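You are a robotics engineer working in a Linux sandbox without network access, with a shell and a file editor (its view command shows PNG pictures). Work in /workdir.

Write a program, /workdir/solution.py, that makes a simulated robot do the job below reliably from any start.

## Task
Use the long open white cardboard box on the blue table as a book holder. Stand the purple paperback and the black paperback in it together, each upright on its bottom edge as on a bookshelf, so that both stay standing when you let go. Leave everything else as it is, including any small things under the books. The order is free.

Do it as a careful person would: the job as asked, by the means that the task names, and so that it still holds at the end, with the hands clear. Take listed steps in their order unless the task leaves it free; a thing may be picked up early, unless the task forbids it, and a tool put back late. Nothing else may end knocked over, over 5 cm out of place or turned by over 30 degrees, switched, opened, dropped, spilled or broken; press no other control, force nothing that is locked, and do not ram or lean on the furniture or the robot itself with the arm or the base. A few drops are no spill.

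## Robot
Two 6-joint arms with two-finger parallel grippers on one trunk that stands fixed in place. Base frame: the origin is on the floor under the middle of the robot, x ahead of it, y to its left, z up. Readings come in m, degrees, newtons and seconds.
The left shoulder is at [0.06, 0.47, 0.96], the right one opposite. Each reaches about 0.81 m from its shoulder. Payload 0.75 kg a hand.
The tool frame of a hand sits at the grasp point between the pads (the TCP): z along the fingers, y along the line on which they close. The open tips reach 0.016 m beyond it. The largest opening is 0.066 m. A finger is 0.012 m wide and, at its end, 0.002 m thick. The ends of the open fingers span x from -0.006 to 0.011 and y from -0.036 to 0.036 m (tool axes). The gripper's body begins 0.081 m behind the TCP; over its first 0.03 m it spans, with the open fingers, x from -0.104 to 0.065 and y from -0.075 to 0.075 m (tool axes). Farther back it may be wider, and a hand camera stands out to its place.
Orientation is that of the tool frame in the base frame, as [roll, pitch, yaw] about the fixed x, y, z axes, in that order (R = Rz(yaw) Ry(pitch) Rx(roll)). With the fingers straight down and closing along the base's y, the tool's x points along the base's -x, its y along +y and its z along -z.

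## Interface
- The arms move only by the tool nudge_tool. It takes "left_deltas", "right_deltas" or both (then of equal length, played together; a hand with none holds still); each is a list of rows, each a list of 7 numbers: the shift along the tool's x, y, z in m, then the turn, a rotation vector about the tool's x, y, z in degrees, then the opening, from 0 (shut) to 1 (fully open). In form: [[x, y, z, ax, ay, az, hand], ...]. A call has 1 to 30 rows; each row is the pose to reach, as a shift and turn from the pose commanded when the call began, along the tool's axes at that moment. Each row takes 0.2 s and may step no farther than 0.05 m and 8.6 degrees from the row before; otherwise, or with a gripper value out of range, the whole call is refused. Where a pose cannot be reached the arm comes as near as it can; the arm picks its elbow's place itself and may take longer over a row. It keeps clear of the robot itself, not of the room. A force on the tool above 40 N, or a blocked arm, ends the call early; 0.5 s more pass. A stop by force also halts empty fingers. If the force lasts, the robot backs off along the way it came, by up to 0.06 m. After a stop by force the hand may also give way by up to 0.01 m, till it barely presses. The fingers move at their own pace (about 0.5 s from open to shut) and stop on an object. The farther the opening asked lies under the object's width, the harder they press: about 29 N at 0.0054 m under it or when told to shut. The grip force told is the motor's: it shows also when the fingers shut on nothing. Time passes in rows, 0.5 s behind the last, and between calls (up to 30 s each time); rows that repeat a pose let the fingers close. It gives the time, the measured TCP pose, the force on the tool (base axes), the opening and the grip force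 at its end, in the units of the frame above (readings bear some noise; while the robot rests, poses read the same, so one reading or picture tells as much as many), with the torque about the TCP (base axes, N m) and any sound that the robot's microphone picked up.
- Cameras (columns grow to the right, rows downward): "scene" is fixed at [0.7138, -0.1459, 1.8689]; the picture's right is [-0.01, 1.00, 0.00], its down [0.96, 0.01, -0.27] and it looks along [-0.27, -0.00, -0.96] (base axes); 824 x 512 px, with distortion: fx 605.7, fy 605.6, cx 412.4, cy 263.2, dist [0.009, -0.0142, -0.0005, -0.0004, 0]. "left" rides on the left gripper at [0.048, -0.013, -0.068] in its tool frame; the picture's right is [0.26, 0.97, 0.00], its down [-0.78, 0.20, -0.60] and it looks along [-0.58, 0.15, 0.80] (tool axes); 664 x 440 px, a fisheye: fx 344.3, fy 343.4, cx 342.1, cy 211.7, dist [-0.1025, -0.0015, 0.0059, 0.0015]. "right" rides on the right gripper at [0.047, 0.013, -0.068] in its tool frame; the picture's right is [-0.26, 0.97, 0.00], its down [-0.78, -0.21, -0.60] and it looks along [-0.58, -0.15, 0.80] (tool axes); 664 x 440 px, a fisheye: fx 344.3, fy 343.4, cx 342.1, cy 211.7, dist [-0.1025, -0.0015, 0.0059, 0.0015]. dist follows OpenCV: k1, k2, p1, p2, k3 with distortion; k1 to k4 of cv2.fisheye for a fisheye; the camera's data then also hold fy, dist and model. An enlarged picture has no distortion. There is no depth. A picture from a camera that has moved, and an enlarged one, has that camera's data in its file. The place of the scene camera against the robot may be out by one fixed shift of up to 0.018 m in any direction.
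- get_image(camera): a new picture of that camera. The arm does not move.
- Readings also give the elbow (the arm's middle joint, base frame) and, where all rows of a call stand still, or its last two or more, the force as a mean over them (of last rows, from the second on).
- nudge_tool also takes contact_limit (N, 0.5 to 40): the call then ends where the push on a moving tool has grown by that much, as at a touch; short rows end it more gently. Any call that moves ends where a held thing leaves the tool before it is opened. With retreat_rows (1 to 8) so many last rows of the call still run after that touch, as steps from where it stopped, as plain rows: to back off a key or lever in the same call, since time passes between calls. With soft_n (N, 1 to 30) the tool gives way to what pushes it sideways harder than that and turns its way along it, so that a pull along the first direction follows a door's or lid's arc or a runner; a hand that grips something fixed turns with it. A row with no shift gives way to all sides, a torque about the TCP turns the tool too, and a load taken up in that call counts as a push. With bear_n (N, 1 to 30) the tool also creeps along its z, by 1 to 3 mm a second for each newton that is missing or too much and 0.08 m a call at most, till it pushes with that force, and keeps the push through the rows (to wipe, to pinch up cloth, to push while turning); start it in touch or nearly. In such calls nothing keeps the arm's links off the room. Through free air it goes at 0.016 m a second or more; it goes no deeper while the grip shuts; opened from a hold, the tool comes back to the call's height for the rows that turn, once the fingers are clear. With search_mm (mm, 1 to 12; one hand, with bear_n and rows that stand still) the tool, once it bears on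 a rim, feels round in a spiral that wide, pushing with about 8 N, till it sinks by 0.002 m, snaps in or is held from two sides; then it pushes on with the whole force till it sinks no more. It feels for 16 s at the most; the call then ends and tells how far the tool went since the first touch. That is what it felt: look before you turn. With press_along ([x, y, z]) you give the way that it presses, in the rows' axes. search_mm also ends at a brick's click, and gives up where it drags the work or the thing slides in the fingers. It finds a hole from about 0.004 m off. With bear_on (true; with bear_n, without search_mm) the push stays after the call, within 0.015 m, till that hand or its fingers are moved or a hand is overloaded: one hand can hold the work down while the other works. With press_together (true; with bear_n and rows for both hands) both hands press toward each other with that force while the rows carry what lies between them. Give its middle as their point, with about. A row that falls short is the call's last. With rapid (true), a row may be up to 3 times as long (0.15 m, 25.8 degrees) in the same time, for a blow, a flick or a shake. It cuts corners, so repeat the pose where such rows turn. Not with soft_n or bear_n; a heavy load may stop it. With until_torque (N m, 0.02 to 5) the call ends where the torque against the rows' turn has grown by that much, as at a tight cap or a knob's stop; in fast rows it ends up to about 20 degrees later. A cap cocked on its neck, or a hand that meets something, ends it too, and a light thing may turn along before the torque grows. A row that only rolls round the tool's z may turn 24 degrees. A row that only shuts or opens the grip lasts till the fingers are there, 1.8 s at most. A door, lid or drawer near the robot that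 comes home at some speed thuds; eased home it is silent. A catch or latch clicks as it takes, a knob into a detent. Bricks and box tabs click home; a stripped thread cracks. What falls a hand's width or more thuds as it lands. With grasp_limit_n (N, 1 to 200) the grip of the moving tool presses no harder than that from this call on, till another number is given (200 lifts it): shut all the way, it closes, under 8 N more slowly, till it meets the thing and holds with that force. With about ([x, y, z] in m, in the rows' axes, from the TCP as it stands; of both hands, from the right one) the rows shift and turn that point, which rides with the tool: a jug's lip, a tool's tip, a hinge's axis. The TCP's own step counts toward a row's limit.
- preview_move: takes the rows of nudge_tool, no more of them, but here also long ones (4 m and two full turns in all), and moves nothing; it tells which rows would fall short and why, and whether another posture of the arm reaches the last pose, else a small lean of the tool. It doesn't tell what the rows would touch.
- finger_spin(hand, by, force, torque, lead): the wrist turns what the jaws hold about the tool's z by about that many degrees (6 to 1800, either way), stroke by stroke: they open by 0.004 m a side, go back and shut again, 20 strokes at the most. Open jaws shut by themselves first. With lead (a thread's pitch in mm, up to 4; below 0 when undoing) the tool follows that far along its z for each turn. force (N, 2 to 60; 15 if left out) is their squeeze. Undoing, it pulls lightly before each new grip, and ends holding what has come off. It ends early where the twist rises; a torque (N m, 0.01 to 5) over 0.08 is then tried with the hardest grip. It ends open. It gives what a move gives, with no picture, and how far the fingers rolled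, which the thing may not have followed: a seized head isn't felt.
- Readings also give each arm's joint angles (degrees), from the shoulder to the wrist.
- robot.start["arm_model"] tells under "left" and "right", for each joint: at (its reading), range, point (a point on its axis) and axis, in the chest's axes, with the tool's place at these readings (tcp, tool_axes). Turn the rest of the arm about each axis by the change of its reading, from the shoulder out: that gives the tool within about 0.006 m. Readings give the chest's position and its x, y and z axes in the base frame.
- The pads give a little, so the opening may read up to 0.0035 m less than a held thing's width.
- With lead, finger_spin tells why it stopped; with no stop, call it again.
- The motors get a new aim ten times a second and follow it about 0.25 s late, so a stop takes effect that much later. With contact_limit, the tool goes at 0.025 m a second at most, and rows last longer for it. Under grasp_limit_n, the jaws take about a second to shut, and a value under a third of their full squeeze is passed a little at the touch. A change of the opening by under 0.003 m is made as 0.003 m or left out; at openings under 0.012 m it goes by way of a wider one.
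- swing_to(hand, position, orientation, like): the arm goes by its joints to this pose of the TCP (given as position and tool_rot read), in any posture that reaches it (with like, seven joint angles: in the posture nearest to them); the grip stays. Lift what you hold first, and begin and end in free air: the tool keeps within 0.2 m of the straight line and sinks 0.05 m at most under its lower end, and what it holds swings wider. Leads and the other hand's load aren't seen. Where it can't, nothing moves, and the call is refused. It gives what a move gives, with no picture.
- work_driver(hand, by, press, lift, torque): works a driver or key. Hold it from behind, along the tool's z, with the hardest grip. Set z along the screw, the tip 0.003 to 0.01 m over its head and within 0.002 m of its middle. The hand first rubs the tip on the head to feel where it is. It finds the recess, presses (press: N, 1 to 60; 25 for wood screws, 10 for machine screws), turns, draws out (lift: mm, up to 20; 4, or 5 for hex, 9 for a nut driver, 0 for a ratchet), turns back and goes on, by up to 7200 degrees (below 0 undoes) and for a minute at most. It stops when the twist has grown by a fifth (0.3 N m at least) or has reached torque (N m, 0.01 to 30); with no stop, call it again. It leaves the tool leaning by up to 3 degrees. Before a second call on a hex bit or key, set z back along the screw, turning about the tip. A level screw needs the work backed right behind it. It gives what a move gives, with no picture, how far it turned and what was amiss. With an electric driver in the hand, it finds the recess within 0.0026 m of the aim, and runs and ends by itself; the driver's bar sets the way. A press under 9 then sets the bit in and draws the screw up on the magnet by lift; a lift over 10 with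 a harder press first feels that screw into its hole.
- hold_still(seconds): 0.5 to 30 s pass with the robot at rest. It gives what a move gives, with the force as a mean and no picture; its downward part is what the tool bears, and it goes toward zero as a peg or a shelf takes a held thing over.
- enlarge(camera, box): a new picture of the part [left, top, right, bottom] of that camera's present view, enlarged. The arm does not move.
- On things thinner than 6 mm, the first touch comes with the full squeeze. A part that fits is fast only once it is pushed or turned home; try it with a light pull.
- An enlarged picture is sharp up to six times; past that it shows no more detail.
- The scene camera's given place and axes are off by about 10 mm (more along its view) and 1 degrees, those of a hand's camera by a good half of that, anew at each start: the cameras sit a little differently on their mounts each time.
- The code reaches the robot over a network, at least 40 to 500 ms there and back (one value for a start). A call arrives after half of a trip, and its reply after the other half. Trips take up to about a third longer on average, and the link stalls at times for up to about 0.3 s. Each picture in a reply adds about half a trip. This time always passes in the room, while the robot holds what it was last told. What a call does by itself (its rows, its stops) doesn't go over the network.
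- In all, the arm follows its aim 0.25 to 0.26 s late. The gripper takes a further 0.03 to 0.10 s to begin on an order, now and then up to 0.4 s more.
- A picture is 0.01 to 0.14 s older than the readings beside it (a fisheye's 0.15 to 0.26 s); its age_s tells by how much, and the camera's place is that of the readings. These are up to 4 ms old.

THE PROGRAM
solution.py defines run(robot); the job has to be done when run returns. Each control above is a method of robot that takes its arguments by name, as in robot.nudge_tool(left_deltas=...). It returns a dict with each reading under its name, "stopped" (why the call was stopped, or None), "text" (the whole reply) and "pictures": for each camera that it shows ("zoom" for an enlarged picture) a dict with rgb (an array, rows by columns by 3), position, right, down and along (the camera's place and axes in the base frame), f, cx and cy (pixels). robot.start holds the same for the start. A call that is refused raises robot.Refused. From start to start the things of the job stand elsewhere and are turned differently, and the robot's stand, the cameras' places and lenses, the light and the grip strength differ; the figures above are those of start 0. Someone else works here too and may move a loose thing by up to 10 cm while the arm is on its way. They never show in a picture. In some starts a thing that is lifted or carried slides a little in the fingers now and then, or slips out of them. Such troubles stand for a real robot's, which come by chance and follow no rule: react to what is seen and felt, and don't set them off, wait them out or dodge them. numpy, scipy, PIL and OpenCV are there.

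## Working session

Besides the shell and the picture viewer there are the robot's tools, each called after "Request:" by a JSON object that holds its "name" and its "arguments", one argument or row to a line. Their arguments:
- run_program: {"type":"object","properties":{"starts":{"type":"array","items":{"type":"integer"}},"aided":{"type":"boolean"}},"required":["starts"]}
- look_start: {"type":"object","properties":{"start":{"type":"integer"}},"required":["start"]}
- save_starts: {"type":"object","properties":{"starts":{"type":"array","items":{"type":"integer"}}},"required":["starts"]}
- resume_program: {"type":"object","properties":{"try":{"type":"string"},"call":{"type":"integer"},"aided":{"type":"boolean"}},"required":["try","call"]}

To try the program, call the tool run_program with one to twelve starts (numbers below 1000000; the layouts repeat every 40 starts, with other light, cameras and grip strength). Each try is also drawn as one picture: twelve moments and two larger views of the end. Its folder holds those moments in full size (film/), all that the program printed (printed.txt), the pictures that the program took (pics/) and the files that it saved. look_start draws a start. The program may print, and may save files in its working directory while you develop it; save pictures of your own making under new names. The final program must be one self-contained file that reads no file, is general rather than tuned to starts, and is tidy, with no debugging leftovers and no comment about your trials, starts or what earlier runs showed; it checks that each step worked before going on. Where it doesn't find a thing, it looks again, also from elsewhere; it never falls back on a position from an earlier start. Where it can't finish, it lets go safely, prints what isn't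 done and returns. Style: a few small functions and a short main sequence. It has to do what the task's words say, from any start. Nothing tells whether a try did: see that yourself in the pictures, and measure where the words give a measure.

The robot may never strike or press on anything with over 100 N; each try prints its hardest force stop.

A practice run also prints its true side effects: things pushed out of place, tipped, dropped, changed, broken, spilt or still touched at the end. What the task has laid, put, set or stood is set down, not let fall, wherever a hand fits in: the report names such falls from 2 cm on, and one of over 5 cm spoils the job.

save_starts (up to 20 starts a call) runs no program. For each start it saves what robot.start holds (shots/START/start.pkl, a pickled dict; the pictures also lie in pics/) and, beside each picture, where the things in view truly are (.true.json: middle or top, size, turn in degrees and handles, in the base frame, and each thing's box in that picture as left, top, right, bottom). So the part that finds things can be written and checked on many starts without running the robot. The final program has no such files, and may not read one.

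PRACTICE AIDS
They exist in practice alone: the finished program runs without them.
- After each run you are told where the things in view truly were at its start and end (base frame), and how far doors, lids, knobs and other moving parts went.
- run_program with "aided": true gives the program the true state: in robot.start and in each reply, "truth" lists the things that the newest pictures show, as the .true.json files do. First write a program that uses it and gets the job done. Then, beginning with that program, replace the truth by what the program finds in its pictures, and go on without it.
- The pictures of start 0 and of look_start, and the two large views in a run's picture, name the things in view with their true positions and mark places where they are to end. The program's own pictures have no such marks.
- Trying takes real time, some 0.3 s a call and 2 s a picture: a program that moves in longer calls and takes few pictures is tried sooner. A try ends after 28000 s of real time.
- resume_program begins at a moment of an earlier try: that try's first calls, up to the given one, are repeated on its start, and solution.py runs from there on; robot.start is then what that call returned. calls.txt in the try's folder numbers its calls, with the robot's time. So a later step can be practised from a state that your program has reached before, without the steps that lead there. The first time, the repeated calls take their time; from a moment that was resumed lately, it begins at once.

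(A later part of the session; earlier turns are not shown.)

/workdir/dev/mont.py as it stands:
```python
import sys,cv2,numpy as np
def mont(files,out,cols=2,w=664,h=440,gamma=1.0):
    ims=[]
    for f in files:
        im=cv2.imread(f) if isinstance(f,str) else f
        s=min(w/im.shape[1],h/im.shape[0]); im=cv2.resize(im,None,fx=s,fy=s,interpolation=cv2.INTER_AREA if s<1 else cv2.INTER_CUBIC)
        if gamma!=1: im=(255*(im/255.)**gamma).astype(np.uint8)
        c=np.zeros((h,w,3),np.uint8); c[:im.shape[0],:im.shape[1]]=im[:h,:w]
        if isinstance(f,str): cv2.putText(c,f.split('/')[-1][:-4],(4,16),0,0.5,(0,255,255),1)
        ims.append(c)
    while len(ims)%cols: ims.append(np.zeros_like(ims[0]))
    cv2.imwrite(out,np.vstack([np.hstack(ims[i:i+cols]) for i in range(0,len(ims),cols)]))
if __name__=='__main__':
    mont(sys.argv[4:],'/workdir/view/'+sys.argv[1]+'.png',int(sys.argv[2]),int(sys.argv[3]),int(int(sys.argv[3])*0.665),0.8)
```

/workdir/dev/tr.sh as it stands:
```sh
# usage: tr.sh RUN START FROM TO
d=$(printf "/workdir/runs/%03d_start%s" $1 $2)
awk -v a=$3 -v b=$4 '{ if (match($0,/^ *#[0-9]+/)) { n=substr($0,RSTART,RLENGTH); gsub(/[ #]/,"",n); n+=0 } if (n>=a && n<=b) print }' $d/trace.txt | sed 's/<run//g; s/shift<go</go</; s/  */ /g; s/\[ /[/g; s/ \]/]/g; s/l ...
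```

```bash
cd /workdir/dev; grep -E "PLAN|SURVEY|TROUBLE" ../runs/018_start35/trace.txt | cut -c1-170 | sed 's/  */ /g' | sed -n 5,18p; sh tr.sh 18 35 112 150 150 | sed 's/pap\[0.553[^f]*f0.723//; s/tis[^f]*f0.720//' | grep -v "swing"; echo ...;  sh tr.sh 18 35 150 242 150 | grep "^#.*scene\|TROUBLE\|fit both<see\|stopped" | sed 's/pap\[0.553[^f]*f0.723//; s/tis[^f]*f0.720//'
```

```text
SURVEY box [ 0.515 -0.077 0.72 ] 48 {'black': (array([0.547, 0.203, 0.806]), -4)} {'purple': array([ 0.02 , -0.032, 0.092])}
PLAN black left 60 right 75 [-0.015 0.018 1. ] 1.3
TROUBLE #149 the right hand does not hold the book
SURVEY box [ 0.515 -0.077 0.72 ] 48 {'black': (array([0.547, 0.203, 0.806]), -4)} {'purple': array([ 0.02 , -0.032, 0.092])}
PLAN black left 60 right 75 [-0.015 0.018 1. ] 1.24
SURVEY box [ 0.515 -0.077 0.72 ] 48 {'black': (array([0.547, 0.203, 0.806]), -4)} {'purple': array([ 0.02 , -0.032, 0.092])}
PLAN black right 75 right 75 [-0.015 0.018 1. ] 0.5
TROUBLE #229 the book is not to be seen at the box
TROUBLE #241 the right arm stopped: stopped (right hand): the held thing left the tool; the commanded pose is now the measured one
SURVEY box [ 0.515 -0.077 0.72 ] 48 {'black': (array([ 0.486, -0.478, 0.773]), 107)} {'purple': array([ 0.02 , -0.032, 0.092])}
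PLAN black left 45 right 75 [-0.015 0.018 1. ] 19.21
TROUBLE #263 the left arm stopped: stopped (left hand): the force on the tool passed its limit at 41 N (the readings are from after the stop); the commanded pose is now t
SURVEY box [ 0.515 -0.077 0.72 ] 48 {'black': (array([ 0.487, -0.479, 0.773]), -73)} {'purple': array([ 0.02 , -0.032, 0.092])}
PLAN black right 30 right 30 [-0.015 0.018 1. ] 0.41
 #112 t162 l go<grasp<take p[0.435 0.331 0.858] q[-9 36 127 -83 -80 -72] F[-10 -1 7] w0.0660 
 #113 t163 l go<grasp<take p[0.439 0.332 0.859] q[-9 36 126 -82 -80 -73] F[-9 -2 4] w0.0660 
#114 left   pap[0.55 0.207 0.799] y88 t90 f0.788
 fit see_close<grasp 0.88 n256 at [0.511 0.179 0.807] h-10.1 lean [1.5 -0.4] step [12. -14. 16.] [-2.9 -1.6 0.9]
 #115 t165 l go<grasp<take p[0.442 0.284 0.82] q[0 45 124 -71 -82 -81] F[-10 2 10] w0.0660 
 #116 t166 l go<grasp<take p[0.44 0.281 0.816] q[0 46 124 -70 -82 -82] F[-9 1 10] w0.0660 
#117 left   pap[0.55 0.207 0.799] y88 t90 f0.788
 fit see_close<grasp 0.91 n256 at [0.512 0.18 0.809] h-10.0 lean [1.9 -0.2] step [1. 1. 2.] [0.2 -0.4 0.1]
 #118 t168 l go<grasp<take p[0.445 0.227 0.812] q[10 48 121 -61 -81 -81] F[-10 4 11] w0.0660 
 #119 t169 l go<grasp<take p[0.45 0.226 0.811] q[10 48 120 -61 -80 -80] F[-10 3 6] w0.0660 
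 #120 t170 l go<grasp<take p[0.449 0.226 0.811] q[10 48 120 -61 -80 -80] F[-5 1 5] w0.0660 
#121 left   pap[0.55 0.207 0.799] y88 t90 f0.788
 fit see_close<grasp 0.95 n256 at [0.517 0.186 0.809] h-10.2 lean [2.4 -0.2] step [3. 7. -0.] [-0. -0.5 -0.2]
 #122 t171 l go<grasp<take p[0.45 0.229 0.812] q[9 48 120 -62 -80 -81] F[-9 1 7] w0.0660 
 #123 t172 l go<grasp<take p[0.453 0.232 0.814] q[9 48 119 -63 -80 -81] F[-10 1 7] w0.0660 
 #124 t174 l set_fingers<grasp<take<fetch p[0.453 0.233 0.814] q[9 48 119 -63 -80 -80] F[-10 1 5] w0.0216 
 #125 t176 l go<take<fetch p[0.453 0.235 0.97] q[8 18 125 -70 -71 -57] F[14 -3 -13] w0.0216 
 #128 t179 l go<hand_over<fetch p[0.481 0.035 1.022] q[39 24 104 -32 -41 -65] F[-9 10 -4] w0.0216 
 #129 t180 l go<hand_over<fetch p[0.48 0.033 1.023] q[40 24 104 -32 -41 -65] F[-7 5 -7] w0.0216 
 #130 t181 l go<hand_over<fetch p[0.48 0.032 1.025] q[40 24 103 -32 -41 -65] F[-3 4 -9] w0.0216 
#136 right   pap[0.585 0.018 1.018] y14 t86 f1.000
 fit see_close<grasp 0.81 n256 at [0.594 0.011 0.986] h4.3 lean [-0.7 -8.2] step [44. 11. -44.] [-8.3 0.4 4.4]
 #139 t194 r go<grasp<hand_over p[0.544 -0.116 1.07] q[20 27 79 -96 -57 -12] F[5 0 5] w0.0660 
#140 right   pap[0.586 0.018 1.02] y16 t86 f1.002
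 fit see_close<grasp 0.87 n256 at [0.584 0.002 0.988] h8.3 lean [-3.3 -8.9] step [-11. -9. 1.] [-0.8 2. 4.3]
 #141 t196 r go<grasp<hand_over p[0.53 -0.098 1.017] q[22 31 82 -93 -58 -18] F[4 2 5] w0.0660 
#142 right   pap[0.585 0.018 1.021] y17 t86 f1.003
 fit see_close<grasp 0.75 n256 at [0.584 0.008 0.982] h8.5 lean [-2.4 -7.5] step [1. 7. -5.] [1.4 -0.9 -0.]
 #143 t198 r go<grasp<hand_over p[0.517 -0.039 0.99] q[28 37 78 -88 -54 -21] F[-16 -10 2] w0.0660 
 #144 t200 r go<grasp<hand_over p[0.525 -0.035 0.997] q[29 38 76 -88 -53 -20] F[-17 -10 1] w0.0660 
 #145 t200 r go<grasp<hand_over p[0.525 -0.035 0.997] q[29 38 76 -88 -53 -20] F[1 0 2] w0.0660 
#146 right   pap[0.585 0.018 1.021] y17 t86 f1.004
 fit see_close<grasp 0.80 n256 at [0.594 0.005 0.975] h9.1 lean [-2.4 -6.8] step [10. -3. -7.] [0.7 -0. 0.6]
 #147 t202 r go<grasp<hand_over p[0.531 -0.04 0.988] q[28 39 75 -88 -54 -20] F[-19 -8 1] w0.0660 
 #148 t203 r go<grasp<hand_over p[0.533 -0.041 0.988] q[27 40 74 -88 -55 -20] F[-18 -9 2] w0.0660 
 #149 t205 r set_fingers<grasp<hand_over<fetch p[0.534 -0.04 0.989] q[27 40 74 -89 -55 -20] F[-17 -8 1] w0.0000 
Trouble: the right hand does not hold the book.
TROUBLE #149 the right hand does not hold the book
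#150 scene   pap[0.585 0.018 1.022] y18 t86 f1.005
...
#150 scene   pap[0.585 0.018 1.022] y18 t86 f1.005
#165 scene   pap[0.553 0.403 1.01] y31 t86 f0.991
#166 scene   pap[0.552 0.403 1.01] y31 t86 f0.991
#212 scene   pap[0.382 -0.411 1.046] y-38 t93 f1.030
#213 scene   pap[0.382 -0.411 1.046] y-38 t93 f1.029
#217 scene   pap[0.381 -0.411 1.046] y-38 t93 f1.029
#229 scene   pap[0.43 -0.194 1.191] y-44 t134 f1.089
 fit both<see 0.04 n250 at [0.395 -0.14 1.042] h46.0 lean [-2.3 2.3] step [-16. -10. -29.] [1.8 -1.2 -1.6]
 fit both<see 0.00 n248 at [0.445 -0.183 1.086] h50.7 lean [0.3 -2.2] step [0. -0. 0.] [0. -0. 0.]
TROUBLE #229 the book is not to be seen at the box
#230 scene   pap[0.43 -0.193 1.191] y-44 t134 f1.088
 #241 t328 r swing<travel<travel<park p[0.413 -0.488 1.084] q[16 -12 106 -35 76 91] F[7 2 7] w0.0000 stopped (right hand): the held thing left the too
Trouble: the right arm stopped: stopped (right hand): the held thing left the tool; the commanded pose is now the measured one.
TROUBLE #241 the right arm stopped: stopped (right hand): the held thing left the tool; the commanded pose is now the measured one
#242 scene   pap[0.478 -0.495 0.731] y107 t90 f0.720
```

View /workdir/runs/018_start35/film.png

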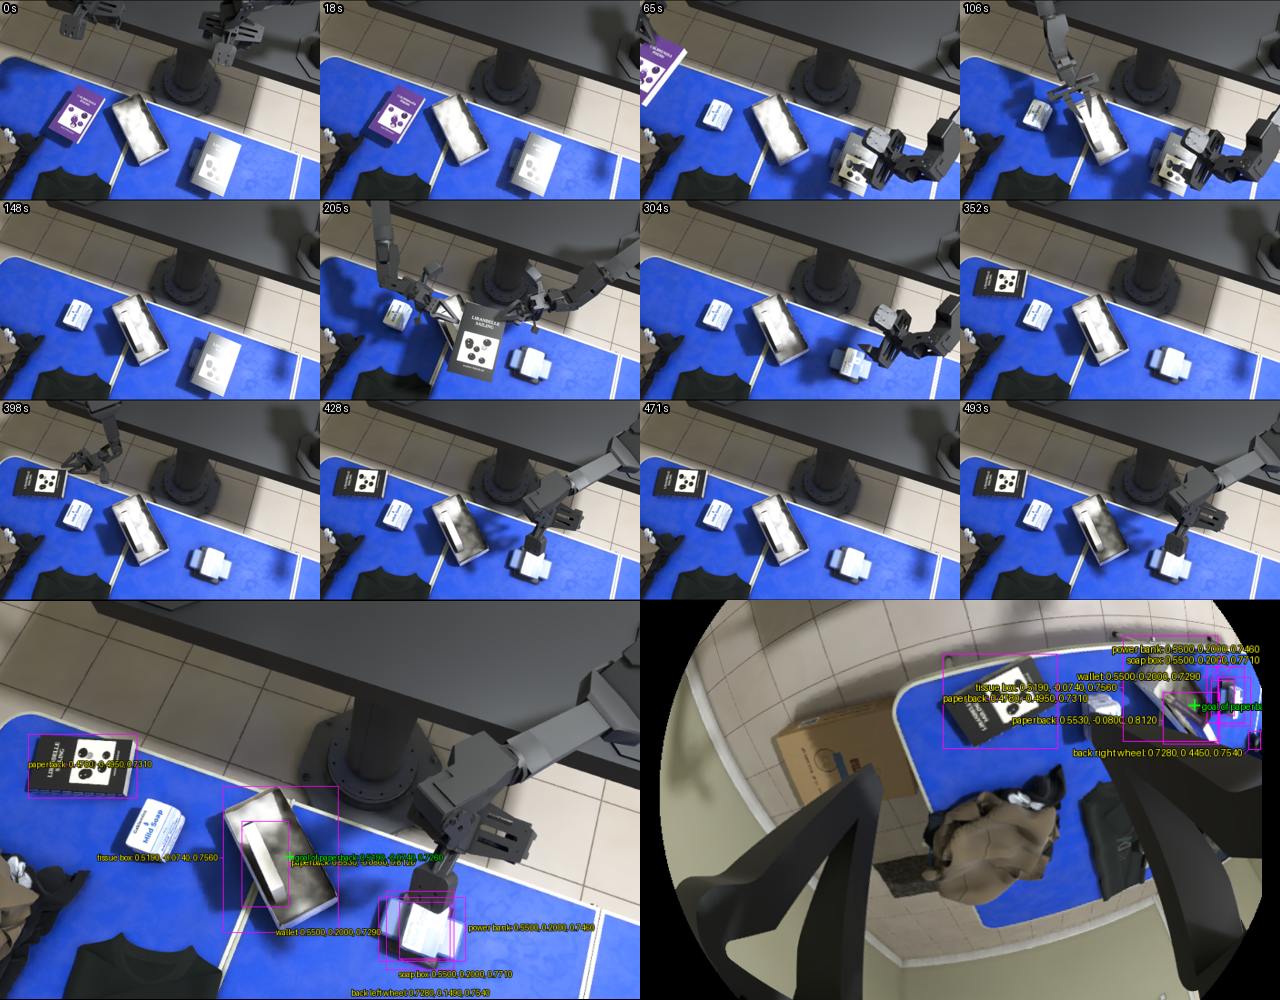

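```bash
cd /workdir/dev; sh tr.sh 18 35 166 213 150 | sed 's/pap\[0.553 -0[^f]*f0.723//; s/tis[^f]*f0.720//' | grep -v "swing" | cut -c1-130; python3 show.py 4 450 18.35:117,121,136,140,142,146,$(sh tr.sh 18 35 166 211 | grep -E "^#[0-9]+ right" | sed 's/#\([0-9]*\).*/\1/' | paste -sd,)
```

```text
#166 scene   pap[0.552 0.403 1.01] y31 t86 f0.991
 fit fit_upright<check_standing 0.80 n145 at [0.552 -0.083 0.814] h45.7 lean [1. 1.2] step [-2. 1. -1.] [1. 0.2 0.]
SURVEY box [0.515 -0.077 0.72] 48 {'black': (array([0.547, 0.203, 0.806]), -4)} {'purple': array([0.02 , -0.032, 0.092])}
PLAN black left 60 right 75 [-0.015 0.018 1.] 1.24
 #169 t232 l go<hand_over<fetch p[0.479 0.035 1.021] q[39 24 104 -32 -41 -65] F[-10 8 -3] w0.0216 
 #170 t233 l go<hand_over<fetch p[0.48 0.034 1.024] q[40 24 104 -32 -41 -65] F[-6 6 -5] w0.0216 
 #171 t234 l go<hand_over<fetch p[0.48 0.033 1.026] q[40 24 103 -32 -42 -65] F[-2 2 -8] w0.0216 
#177 right   pap[0.585 0.019 1.019] y15 t86 f1.001
 fit see_close<grasp 0.81 n256 at [0.593 0.013 0.987] h4.3 lean [-1. -7.9] step [43. 13. -43.] [-8. 0.7 4.3]
 #180 t247 r go<grasp<hand_over p[0.54 -0.113 1.07] q[20 27 80 -95 -58 -12] F[4 1 6] w0.0660 
 #181 t248 r go<grasp<hand_over p[0.542 -0.114 1.068] q[20 27 80 -94 -57 -13] F[2 2 5] w0.0660 
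#182 right   pap[0.585 0.019 1.021] y17 t86 f1.003
 fit see_close<grasp 0.88 n256 at [0.589 -0.01 0.995] h9.1 lean [-3.4 -9.7] step [-5. -24. 4.] [-2. 1.6 5.2]
 #183 t250 r go<grasp<hand_over p[0.538 -0.111 1.022] q[20 31 80 -96 -60 -15] F[-18 -6 -1] w0.0660 
 #184 t251 r go<grasp<hand_over p[0.536 -0.11 1.024] q[20 31 80 -96 -61 -15] F[-17 -6 -2] w0.0660 
#185 right   pap[0.585 0.019 1.022] y18 t86 f1.004
 fit see_close<grasp 0.78 n256 at [0.582 0.009 0.989] h7.5 lean [-3.1 -9.2] step [-4. 20. -3.] [0.7 -0.1 -1.7]
 #186 t253 r go<grasp<hand_over p[0.518 -0.034 1.007] q[29 35 77 -92 -52 -17] F[-16 -9 1] w0.0660 
 #187 t254 r go<grasp<hand_over p[0.519 -0.033 1.005] q[29 35 77 -91 -51 -17] F[-15 -10 0] w0.0660 
#188 right   pap[0.585 0.019 1.023] y18 t86 f1.005
 fit see_close<grasp 0.78 n256 at [0.584 0.01 0.979] h7.8 lean [-2. -8.1] step [3. 3. -9.] [1. -1.1 0.2]
 #189 t256 r go<grasp<hand_over p[0.523 -0.031 0.995] q[29 37 77 -88 -51 -21] F[-11 -4 2] w0.0660 
 #190 t256 r go<grasp<hand_over p[0.524 -0.032 0.997] q[29 37 77 -88 -51 -21] F[2 3 5] w0.0660 
 #191 t257 r go<grasp<hand_over p[0.522 -0.034 0.994] q[29 37 78 -88 -52 -21] F[6 4 4] w0.0660 
 #192 t260 r set_fingers<grasp<hand_over<fetch p[0.522 -0.035 0.995] q[29 37 78 -87 -52 -21] F[-2 -2 3] w0.0216 
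 #193 t263 l set_fingers<let_go<hand_over<fetch p[0.48 0.032 1.033] q[40 24 103 -32 -42 -66] F[1 0 -6] w0.0530 
 #194 t265 l go<let_go<hand_over p[0.441 0.097 1.034] q[35 14 120 -33 -50 -67] F[13 -12 -6] w0.0526 
 #195 t266 l set_fingers<let_go<hand_over<fetch p[0.44 0.097 1.034] q[35 14 120 -34 -50 -67] F[11 -10 -8] w0.0660 
REFUSED after #205 it found no way there; nothing moved [-16. 4. 0. 93. 83. 26. 148.]
#212 scene   pap[0.382 -0.411 1.046] y-38 t93 f1.030
#213 scene   pap[0.382 -0.411 1.046] y-38 t93 f1.029
 fit fit_upright<check_standing 0.79 n145 at [0.552 -0.083 0.814] h45.7 lean [1. 1.3] step [-2. 1. -1.] [0.9 0.2 0.]
SURVEY box [0.515 -0.077 0.72] 48 {'black': (array([0.547, 0.203, 0.806]), -4)} {'purple': array([0.02 , -0.032, 0.092])}
PLAN black right 75 right 75 [-0.015 0.018 1.] 0.5
```

View /workdir/view/a.png

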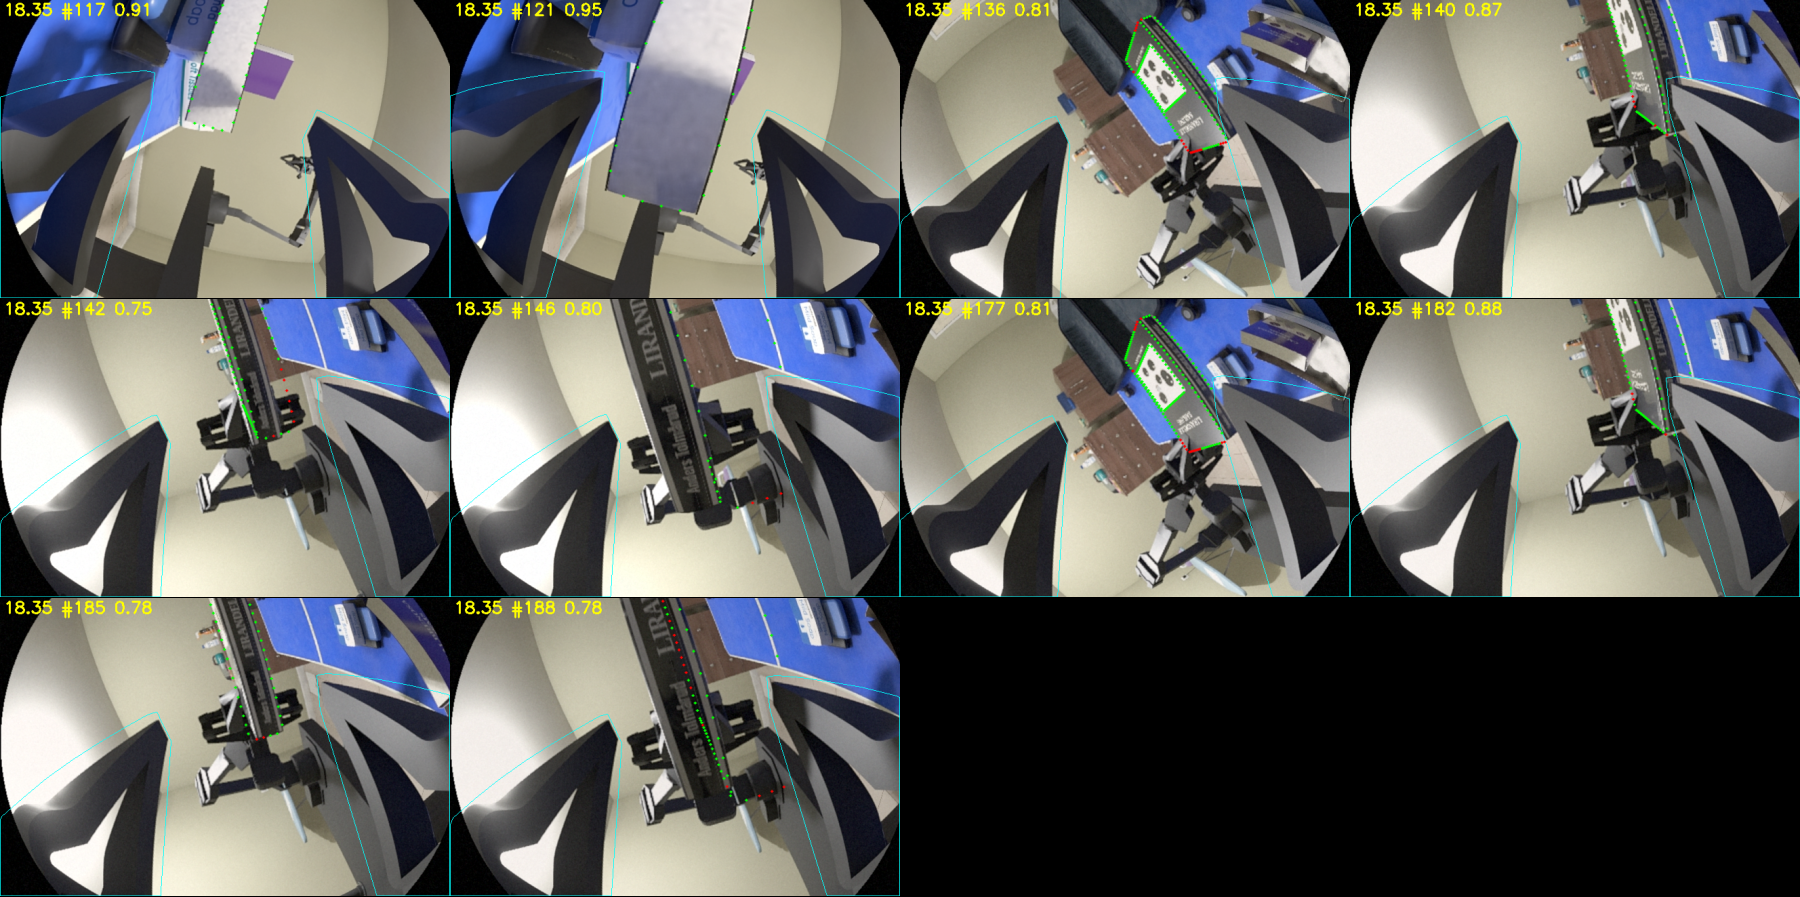

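```bash
cd /workdir/dev; wc -l *.py; cat p0_head.py p1_see.py
```

```text
    34 cam.py
    65 dbg.py
    30 exp1.py
    22 exp2.py
    15 exp3.py
    38 kin.py
  1083 lib.py
   869 lib_old.py
    14 mont.py
    65 mot.py
     9 ov.py
    85 p0_head.py
   260 p1_old.py
   271 p1_see.py
    28 p2_level.py
   256 p3_arm.py
    77 p4_old.py
   118 p4_plan.py
   325 p5_job.py
   232 p5_old.py
    23 reach0.py
    17 rect.py
    28 show.py
    23 t_acc.py
    24 t_box.py
    17 t_boxd.py
    18 t_boxov.py
    14 t_cam.py
    15 t_close.py
    11 t_close2.py
    10 t_close3.py
    11 t_crop.py
    11 t_fb.py
    27 t_find.py
    21 t_fing.py
    28 t_fing2.py
    18 t_flip.py
    12 t_lev.py
    22 t_lever.py
    21 t_plan.py
    25 t_plan2.py
    12 t_rect.py
    18 t_route.py
    24 t_swing.py
    14 t_tilt.py
    52 t_watch.py
    14 t_watch2.py
    31 t_z.py
     6 truth.py
  4463 total
"""Stand the purple and the black paperback upright in the open white box.

Poses are 4x4 matrices in the base frame. A book's frame has x toward its bottom
edge, y toward its fore-edge and z out of its front cover. The box's frame lies on
the table under its middle, with x along its length.
"""
import collections
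import contextlib
import functools
import itertools
import warnings

import cv2
import numpy as np
from scipy.ndimage import distance_transform_edt, map_coordinates
from scipy.spatial import Delaunay, cKDTree
from scipy.spatial.transform import Rotation

TABLE = 0.72
BOOK = np.array([0.178, 0.112, 0.022])
COVER_PICTURE = (-0.0155, 0.0584, -0.039, 0.0506)
BOX = np.array([0.226, 0.108, 0.072])
FLOOR = 0.0025
LANE, STAGGER = 0.025, 0.035
FREE_AIR = 0.89
DIRECTIONS = 18
SLANTS = (30, 45, 60, 75)
NAMES = ("purple", "black")
ROUNDS = 11
RANDOM = np.random.default_rng(0)
UP = np.array([0.0, 0.0, 1.0])


# ---------------------------------------------------------------- geometry

def pose(position=(0, 0, 0), turn=(0, 0, 0)):
    """A pose from a position and a rotation vector in degrees."""
    result = np.eye(4)
    result[:3, :3] = Rotation.from_rotvec(turn, degrees=True).as_matrix()
    result[:3, 3] = position
    return result


def frame(position, z, x):
    """A pose with the given z axis and an x axis as near to x as it can be."""
    z = np.asarray(z, float) / np.linalg.norm(z)
    y = np.cross(z, x)
    y /= np.linalg.norm(y)
    result = pose(position)
    result[:3, :3] = np.column_stack([np.cross(y, z), y, z])
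    return result


def inv(p):
    return np.linalg.inv(p)


def place(p, points):
    """Points of a thing's own frame at its pose, or at each of many poses."""
    shift = p[:3, 3] if p.ndim == 2 else p[:, None, :3, 3]
    return np.asarray(points) @ np.swapaxes(p[..., :3, :3], -1, -2) + shift


def turn_of(p):
    return Rotation.from_matrix(p[:3, :3]).as_rotvec(degrees=True)


def apart(a, b):
    """Distance (m) and angle (degrees) between two poses."""
    step = inv(a) @ b
    return np.linalg.norm(step[:3, 3]), np.linalg.norm(turn_of(step))


def heading(direction):
    return np.degrees(np.arctan2(direction[1], direction[0]))


def raised(p, height):
    return pose(height * UP) @ p


def backed(tool, distance):
    return tool @ pose((0, 0, -distance))


# ---------------------------------------------------------------- pictures

class View:
    """A picture together with its camera."""

    def __init__(self, picture, correction=np.eye(4)):
        self.data = picture
        self.rgb = picture["rgb"]
        self.camera = frame(picture["position"], picture["along"], picture["right"]) @ correction
        self.hidden = np.zeros(self.rgb.shape[:2], np.uint8)

    def pixels(self, points):
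        """Where points of the base frame lie in the picture."""
        x, y, z = np.moveaxis(place(inv(self.camera), points), -1, 0)
        k = self.data.get("dist")
        if self.data.get("model") == "fisheye":
            radius = np.hypot(x, y) + 1e-9
            angle = np.minimum(np.arctan2(radius, z), 1.4)
            scale = angle * np.polyval([k[3], k[2], k[1], k[0], 1], angle ** 2) / radius
        else:
            scale = 1 / np.maximum(z, 1e-3)
            if k is not None:
                r2 = np.minimum((x * x + y * y) * scale ** 2, 1.5)
                scale = scale * np.polyval([k[4], k[1], k[0], 1], r2)
        f = self.data["f"]
        return np.stack([f * x * scale + self.data["cx"],
                         self.data.get("fy", f) * y * scale + self.data["cy"]], -1)

    def shows(self, pixels):
        """Which pixels lie inside the picture and are not hidden by the robot."""
        height, width = self.hidden.shape
        column = np.clip(pixels[..., 0], 0, width - 1).astype(int)
        row = np.clip(pixels[..., 1], 0, height - 1).astype(int)
        inside = (column > 2) & (column < width - 3) & (row > 2) & (row < height - 3)
        return inside & (self.hidden[row, column] == 0)

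    def hide(self, corners):
        """Mark the outline of a convex part of the robot as hiding what is behind it."""
        first, second = np.triu_indices(len(corners), 1)
        points = np.linspace(corners[first], corners[second], 7).reshape(-1, 3)
        points = points[place(inv(self.camera), points)[:, 2] > 0.004]
        if len(points) > 2:
            outline = cv2.convexHull(np.clip(self.pixels(points), -3000, 3000).astype(np.int32))
            cv2.fillConvexPoly(self.hidden, outline, 1)

    def nearest_edges(self):
        """For each direction and pixel, the nearest point of a straight edge that faces that way."""
        points, angles = edge_points(self.rgb)
        tables = []
        for angle in np.arange(DIRECTIONS) * np.pi / DIRECTIONS:
            chosen = points[self.shows(points) & (np.abs(np.sin(angles - angle)) < 0.21)]
            exact = np.full((*self.hidden.shape, 2), -1e3, np.float32)
            exact[tuple(chosen.round().astype(int).T[::-1])] = chosen
            tables.append(exact[tuple(distance_transform_edt(exact[..., 0] < 0, return_distances=False, return_indices=True))])
        return np.array(tables)


def edge_points(rgb):
    """Points on the straight edges of a picture, and the angles of their normals."""
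    image = cv2.GaussianBlur((rgb.astype(np.float32) / 255 + 0.02) ** 0.6, (0, 0), 1.1)
    gx, gy = (cv2.Sobel(image, cv2.CV_32F, *d, scale=0.125) for d in ((1, 0), (0, 1)))
    strength = np.sqrt((gx * gx + gy * gy).sum(2))
    xx, yy, xy = (cv2.GaussianBlur((a * b).sum(2), (0, 0), 2.5) for a, b in ((gx, gx), (gy, gy), (gx, gy)))
    straightness = np.hypot(xx - yy, 2 * xy) / (xx + yy + 1e-12)
    row, column = np.nonzero((strength > max(0.008, 2.5 * np.median(strength))) & (straightness > 0.8))
    angle = 0.5 * np.arctan2(2 * xy, xx - yy)[row, column]
    points, normals = np.column_stack([column, row]), np.column_stack([np.cos(angle), np.sin(angle)])
    before, here, after = (map_coordinates(strength, (points + s * normals).T[::-1], order=1, mode="nearest")
                           for s in (-1, 0, 1))
    peak = (here > before) & (here >= after)
    offset = 0.5 * (before - after)[peak] / (before + after - 2 * here)[peak]
    return points[peak] + offset[:, None] * normals[peak], angle[peak]


# ---------------------------------------------------------------- shapes and their fit

def outline(segments, spacing):
    """Sample (start, end, normal, normal) edges: points, steps and both faces' normals."""
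    rows = []
    for start, end, *normals in np.array(segments, float):
        length = np.linalg.norm(end - start)
        count = max(4, int(length / spacing))
        for share in np.linspace(0.002 / length, 1 - 0.002 / length, 2 * count + 1)[1::2]:
            rows.append([start + share * (end - start), (end - start) / count, *normals])
    return np.array(rows).transpose(1, 0, 2)


def cuboid_edges(size):
    for along in range(3):
        a, b, c = np.roll(np.eye(3), -along, axis=0)
        for first, second in itertools.product((b, -b), (c, -c)):
            yield (first + second - a) * size / 2, (first + second + a) * size / 2, first, second


def level_rectangle(x0, x1, y0, y1, z):
    corners = [(x0, y0, z), (x1, y0, z), (x1, y1, z), (x0, y1, z)]
    return [(corners[i - 1], corners[i], UP, UP) for i in range(4)]


BOOK_SHAPE = outline([*cuboid_edges(BOOK), *level_rectangle(*COVER_PICTURE, BOOK[2] / 2)], 0.006)
BOX_SHAPE = outline([*level_rectangle(-BOX[0] / 2, BOX[0] / 2, -BOX[1] / 2, BOX[1] / 2, BOX[2]),
                     *((a, b, n, n) for a, b, _, _ in level_rectangle(-0.116, 0.116, -0.059, 0.059, 0)
                       for n in [np.sign(np.add(a, b))])], 0.005)
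BOX_INSIDE = BOX_SHAPE[0, ::3] * (0.96, 0.92, 1)
PAGES = np.array([row for share in np.linspace(-0.46, 0.46, 12) for z in (-0.3, 0.3)
                  for row in ((BOOK * (-0.5, share, z), (-1, 0, 0)), (BOOK * (share, 0.5, z), (0, 1, 0)))]).transpose(1, 0, 2)
FINGER_EDGES = np.array([[(-4.5, 34.8, 16), (7.5, 34.8, 16)], [(-3.6, 35, 14), (-25.3, 40.8, -47)],
                         [(7.9, 37.5, 14.5), (16, 55, -25.6)], [(4.7, 38.3, -20), (9.5, 41.3, -46.5)]]) / 1000
FINGERS_SHAPE = outline([(*edge * (1, sign, 1), (1, 0, 0), -UP) for edge in FINGER_EDGES for sign in (1, -1)], 0.002)


def moved(guess, steps):
    """Poses reached from guess by steps (shift in m, turn in degrees) in its own axes."""
    result = np.tile(np.eye(4), (len(steps), 1, 1))
    result[:, :3, :3] = Rotation.from_rotvec(steps[:, 3:], degrees=True).as_matrix()
    result[:, :3, 3] = steps[:, :3]
    return guess @ result


def match(view, shape, poses):
    """Pair a shape's edge points, for many poses, with the picture's edges.

    Gives each point's offset from its partner across the edge and its whole distance (pixels),
    the offset's slope with the pose, and the visible length of edge that the point stands for.
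    """
    points, strides, first, second = shape
    world = place(poses, points)
    pixels = view.pixels(world)
    slopes = np.stack([view.pixels(world + 1e-4 * poses[:, None, :3, i]) - pixels for i in range(3)], -1) * 1e4
    tangents = np.einsum("hnij,nj->hni", slopes, strides)
    lengths = np.linalg.norm(tangents, axis=-1)
    normals = tangents[..., ::-1] * (1, -1) / (lengths[..., None] + 1e-9)
    rays = (view.camera[:3, 3] - world) @ poses[:, :3, :3]
    facing = np.maximum((rays * first).sum(-1), (rays * second).sum(-1)) / np.linalg.norm(rays, axis=-1)
    seen = (facing > np.where((first == second).all(-1), 0.3, 0.02)) & view.shows(pixels)
    direction = (np.arctan2(normals[..., 1], normals[..., 0]) * DIRECTIONS / np.pi).round().astype(int) % DIRECTIONS
    column, row = np.moveaxis(pixels.round().astype(int) * seen[..., None], -1, 0)
    gaps = view.nearest_edges[direction, row, column] - pixels
    by_shift = np.einsum("hni,hnij->hnj", normals, slopes)
    slopes = np.concatenate([by_shift, np.radians(np.cross(points, by_shift))], -1)
    return (gaps * normals).sum(-1), np.linalg.norm(gaps, axis=-1), slopes, seen * lengths


Fit = collections.namedtuple("Fit", "pose share doubt")


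def doubt_of(shift, turn):
    """The covariance of a pose that is unsure by so many m along and degrees about its own axes."""
    return np.diag(np.concatenate([shift * np.ones(3), turn * np.ones(3)]) ** 2)


def fit(view, shape, guess, doubt, tolerance=1.5, starts=1000, colour=None):
    """The pose near guess at which a shape's edges lie on the picture's edges.

    Many starts are refined and thinned out; gives the best, the share of its edges that
    were found and the doubt left. colour tells for many poses how well the picture's colours suit them.
    """
    random = np.random.default_rng(0)
    steps, boldness = random.multivariate_normal(np.zeros(6), doubt, starts), random.uniform(0.15, 1, (starts, 1))
    steps[0], trust = 0, inv(doubt)
    shape = shape[:, match(view, shape, moved(guess, steps[:50]))[3].any(0)]
    for reach, keep in ((18, 1), (12, 0.5), (8, 0.6), (6, 1), (4, 0.5), (3, 1), (2, 0.4), (0, 1), (0, 1), (0, 0)):
        poses = moved(guess, steps)
        offsets, distances, slopes, lengths = match(view, shape, poses)
        within = tolerance * np.maximum(reach * boldness, 1.5)
        weights = lengths * (distances < 1.5 * within + 2) * np.exp(-(offsets / within) ** 2) / (5 * within ** 2)
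        weighted = slopes.transpose(0, 2, 1) * weights[:, None]
        normal, pull = weighted @ slopes + trust, (weighted @ offsets[..., None])[..., 0] - steps @ trust
        slack = tolerance * max(1, reach / 4)
        hits = lengths * (distances < 2 * slack + 2) * np.exp(-0.5 * (offsets / slack) ** 2)
        share = hits.sum(1) / (lengths.sum(1) + 40) * (colour(poses) if colour else 1)
        best = np.argsort(0.005 * (steps @ trust * steps).sum(1) - share)[:max(1, int(keep * len(steps)))]
        steps, boldness = (steps + np.linalg.solve(normal, pull[..., None])[..., 0])[best], boldness[best]
    return Fit(moved(guess, steps)[0], share[best[0]], inv(normal[best[0]]))


def in_sight(view, points, parts):
    """Which points none of these convex parts hides from the camera."""
    rays = np.linspace(points, view.camera[:3, 3], 250)[1:]
    return sum((Delaunay(part).find_simplex(rays) >= 0 for part in parts), np.zeros(rays.shape[:2])).max(0) == 0


def unhidden(view, shape, guess, parts):
    return shape[:, in_sight(view, place(guess, shape[0]), parts)]


def tint(view, image, points):
    """A test of poses: how bright the image is where these points of the thing lie."""
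    def test(poses):
        return map_coordinates(image, view.pixels(place(poses, points)).T[::-1], order=0, mode="nearest").mean(0) ** 2
    return test


def fit_box(view, guess, doubt, parts=(), starts=1000):
    """The box in a picture; no table may show through it."""
    not_table = 1 - colours(cv2.GaussianBlur(view.rgb, (0, 0), 1) / 255)[0]
    return fit(view, unhidden(view, BOX_SHAPE, guess, parts), guess, doubt, 1.5, starts, tint(view, not_table, BOX_INSIDE))


def fit_upright(view, guess, doubt, parts=()):
    """An upright book seen from above, where the pale edges of its pages show."""
    pale = np.clip(2.5 * view.rgb.min(2) / np.percentile(view.rgb[..., 1], 99) - 0.3, 0, 1)
    points, normals = PAGES
    toward = place(inv(guess), view.camera[:3, 3]) - points
    pages = points[((toward * normals).sum(1) > 0.15) & in_sight(view, place(guess, points), parts)]
    if len(pages) < 6:
        return Fit(guess, 0.0, doubt)
    return fit(view, unhidden(view, BOOK_SHAPE, guess, parts), guess, doubt, colour=tint(view, pale, pages))


# ---------------------------------------------------------------- finding things on the table

MAP_STEP, MAP_CELLS, MAP_MIDDLE = 0.003, 400, np.array([0.55, 0.0])


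def map_points(cells, angle):
    """Base x, y of cells (row, column) of a map of the table turned by angle."""
    turn = pose(turn=(0, 0, angle))[:2, :2]
    return MAP_MIDDLE + (np.asarray(cells) - (MAP_CELLS - 1) / 2) * MAP_STEP @ turn.T


def table_map(view, height):
    """The picture seen from straight above at that height, and which cells it covers."""
    flat = map_points(np.moveaxis(np.indices((MAP_CELLS, MAP_CELLS)), 0, -1), 0)
    pixels = view.pixels(np.dstack([flat, np.full(flat.shape[:2], height)])).astype(np.float32)
    smooth = cv2.GaussianBlur(view.rgb, (0, 0), 0.8).astype(np.float32) / 255
    return cv2.remap(smooth, pixels, None, cv2.INTER_LINEAR), view.shows(pixels).astype(np.float32)


def colours(image):
    """How blue, purple and bright each cell is, from 0 to 1."""
    red, green, blue = np.moveaxis(image, -1, 0) + 0.02
    is_blue = np.clip((blue / red - 1.6) / 0.5, 0, 1)
    is_purple = np.clip((np.minimum(red, blue) / green - 1.1) / 0.15, 0, 1)
    return is_blue, is_purple, np.clip((green / np.percentile(green, 90) - 0.3) / 0.3, 0, 1)


def table_top(image):
    """Which cells lie within the outline of the blue table."""
    blue = cv2.morphologyEx((colours(image)[0] > 0.5).astype(np.uint8), cv2.MORPH_OPEN, np.ones((11, 11)))
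    return blue.any() and cv2.fillConvexPoly(blue, cv2.convexHull(cv2.findNonZero(blue)), 1) > 0


def rectangles(image, covered, size, inside, count=12):
    """The best places (merit, x, y, heading) on the table for a rectangle with edges round it and that filling."""
    length, width = (np.asarray(size[:2]) / MAP_STEP / 2).round().astype(int)
    layers = np.dstack([(image + 0.02) ** 0.6, covered, inside, colours(image)[0]])
    merits, angles = np.full(covered.shape, -9.0, np.float32), np.zeros(covered.shape)
    for angle in range(-90, 90, 3):
        turning = cv2.getRotationMatrix2D([(MAP_CELLS - 1) / 2] * 2, angle, 1)
        turned = cv2.warpAffine(layers, turning, covered.shape)
        known, filling, is_blue = np.moveaxis(turned[..., 3:], -1, 0)
        merit = cv2.blur(np.where(known > 0.99, filling, 0.3), (2 * width - 5, 2 * length - 5))
        for axis, offset, window in ((0, length, (2 * width, 1)), (1, width, (1, 2 * length))):
            step = np.linalg.norm(np.gradient(turned[..., :3], axis=axis), axis=2)
            step = cv2.dilate(np.minimum(step / 0.06, 1), np.ones((3, 3)))
            step, beside = (cv2.blur(np.where(known > 0.99, a, 0.3), window) for a in (step, is_blue))
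            for sign in (1, -1):
                merit += 0.25 * np.roll(step, sign * offset, axis) + 0.1 * np.roll(beside, sign * (offset + 9), axis)
        merit = cv2.warpAffine(merit, turning, covered.shape, flags=cv2.INTER_LINEAR | cv2.WARP_INVERSE_MAP)
        angles[merit > merits] = angle
        merits = np.maximum(merit, merits)
    found, merits = [], np.where(table_top(image), merits, -9)
    while len(found) < count and merits.max() > 0:
        cell = np.unravel_index(merits.argmax(), merits.shape)
        found.append((merits[cell], *map_points(cell, 0), -angles[cell]))
        cv2.circle(merits, (int(cell[1]), int(cell[0])), 14, -9, -1)
    return found
```

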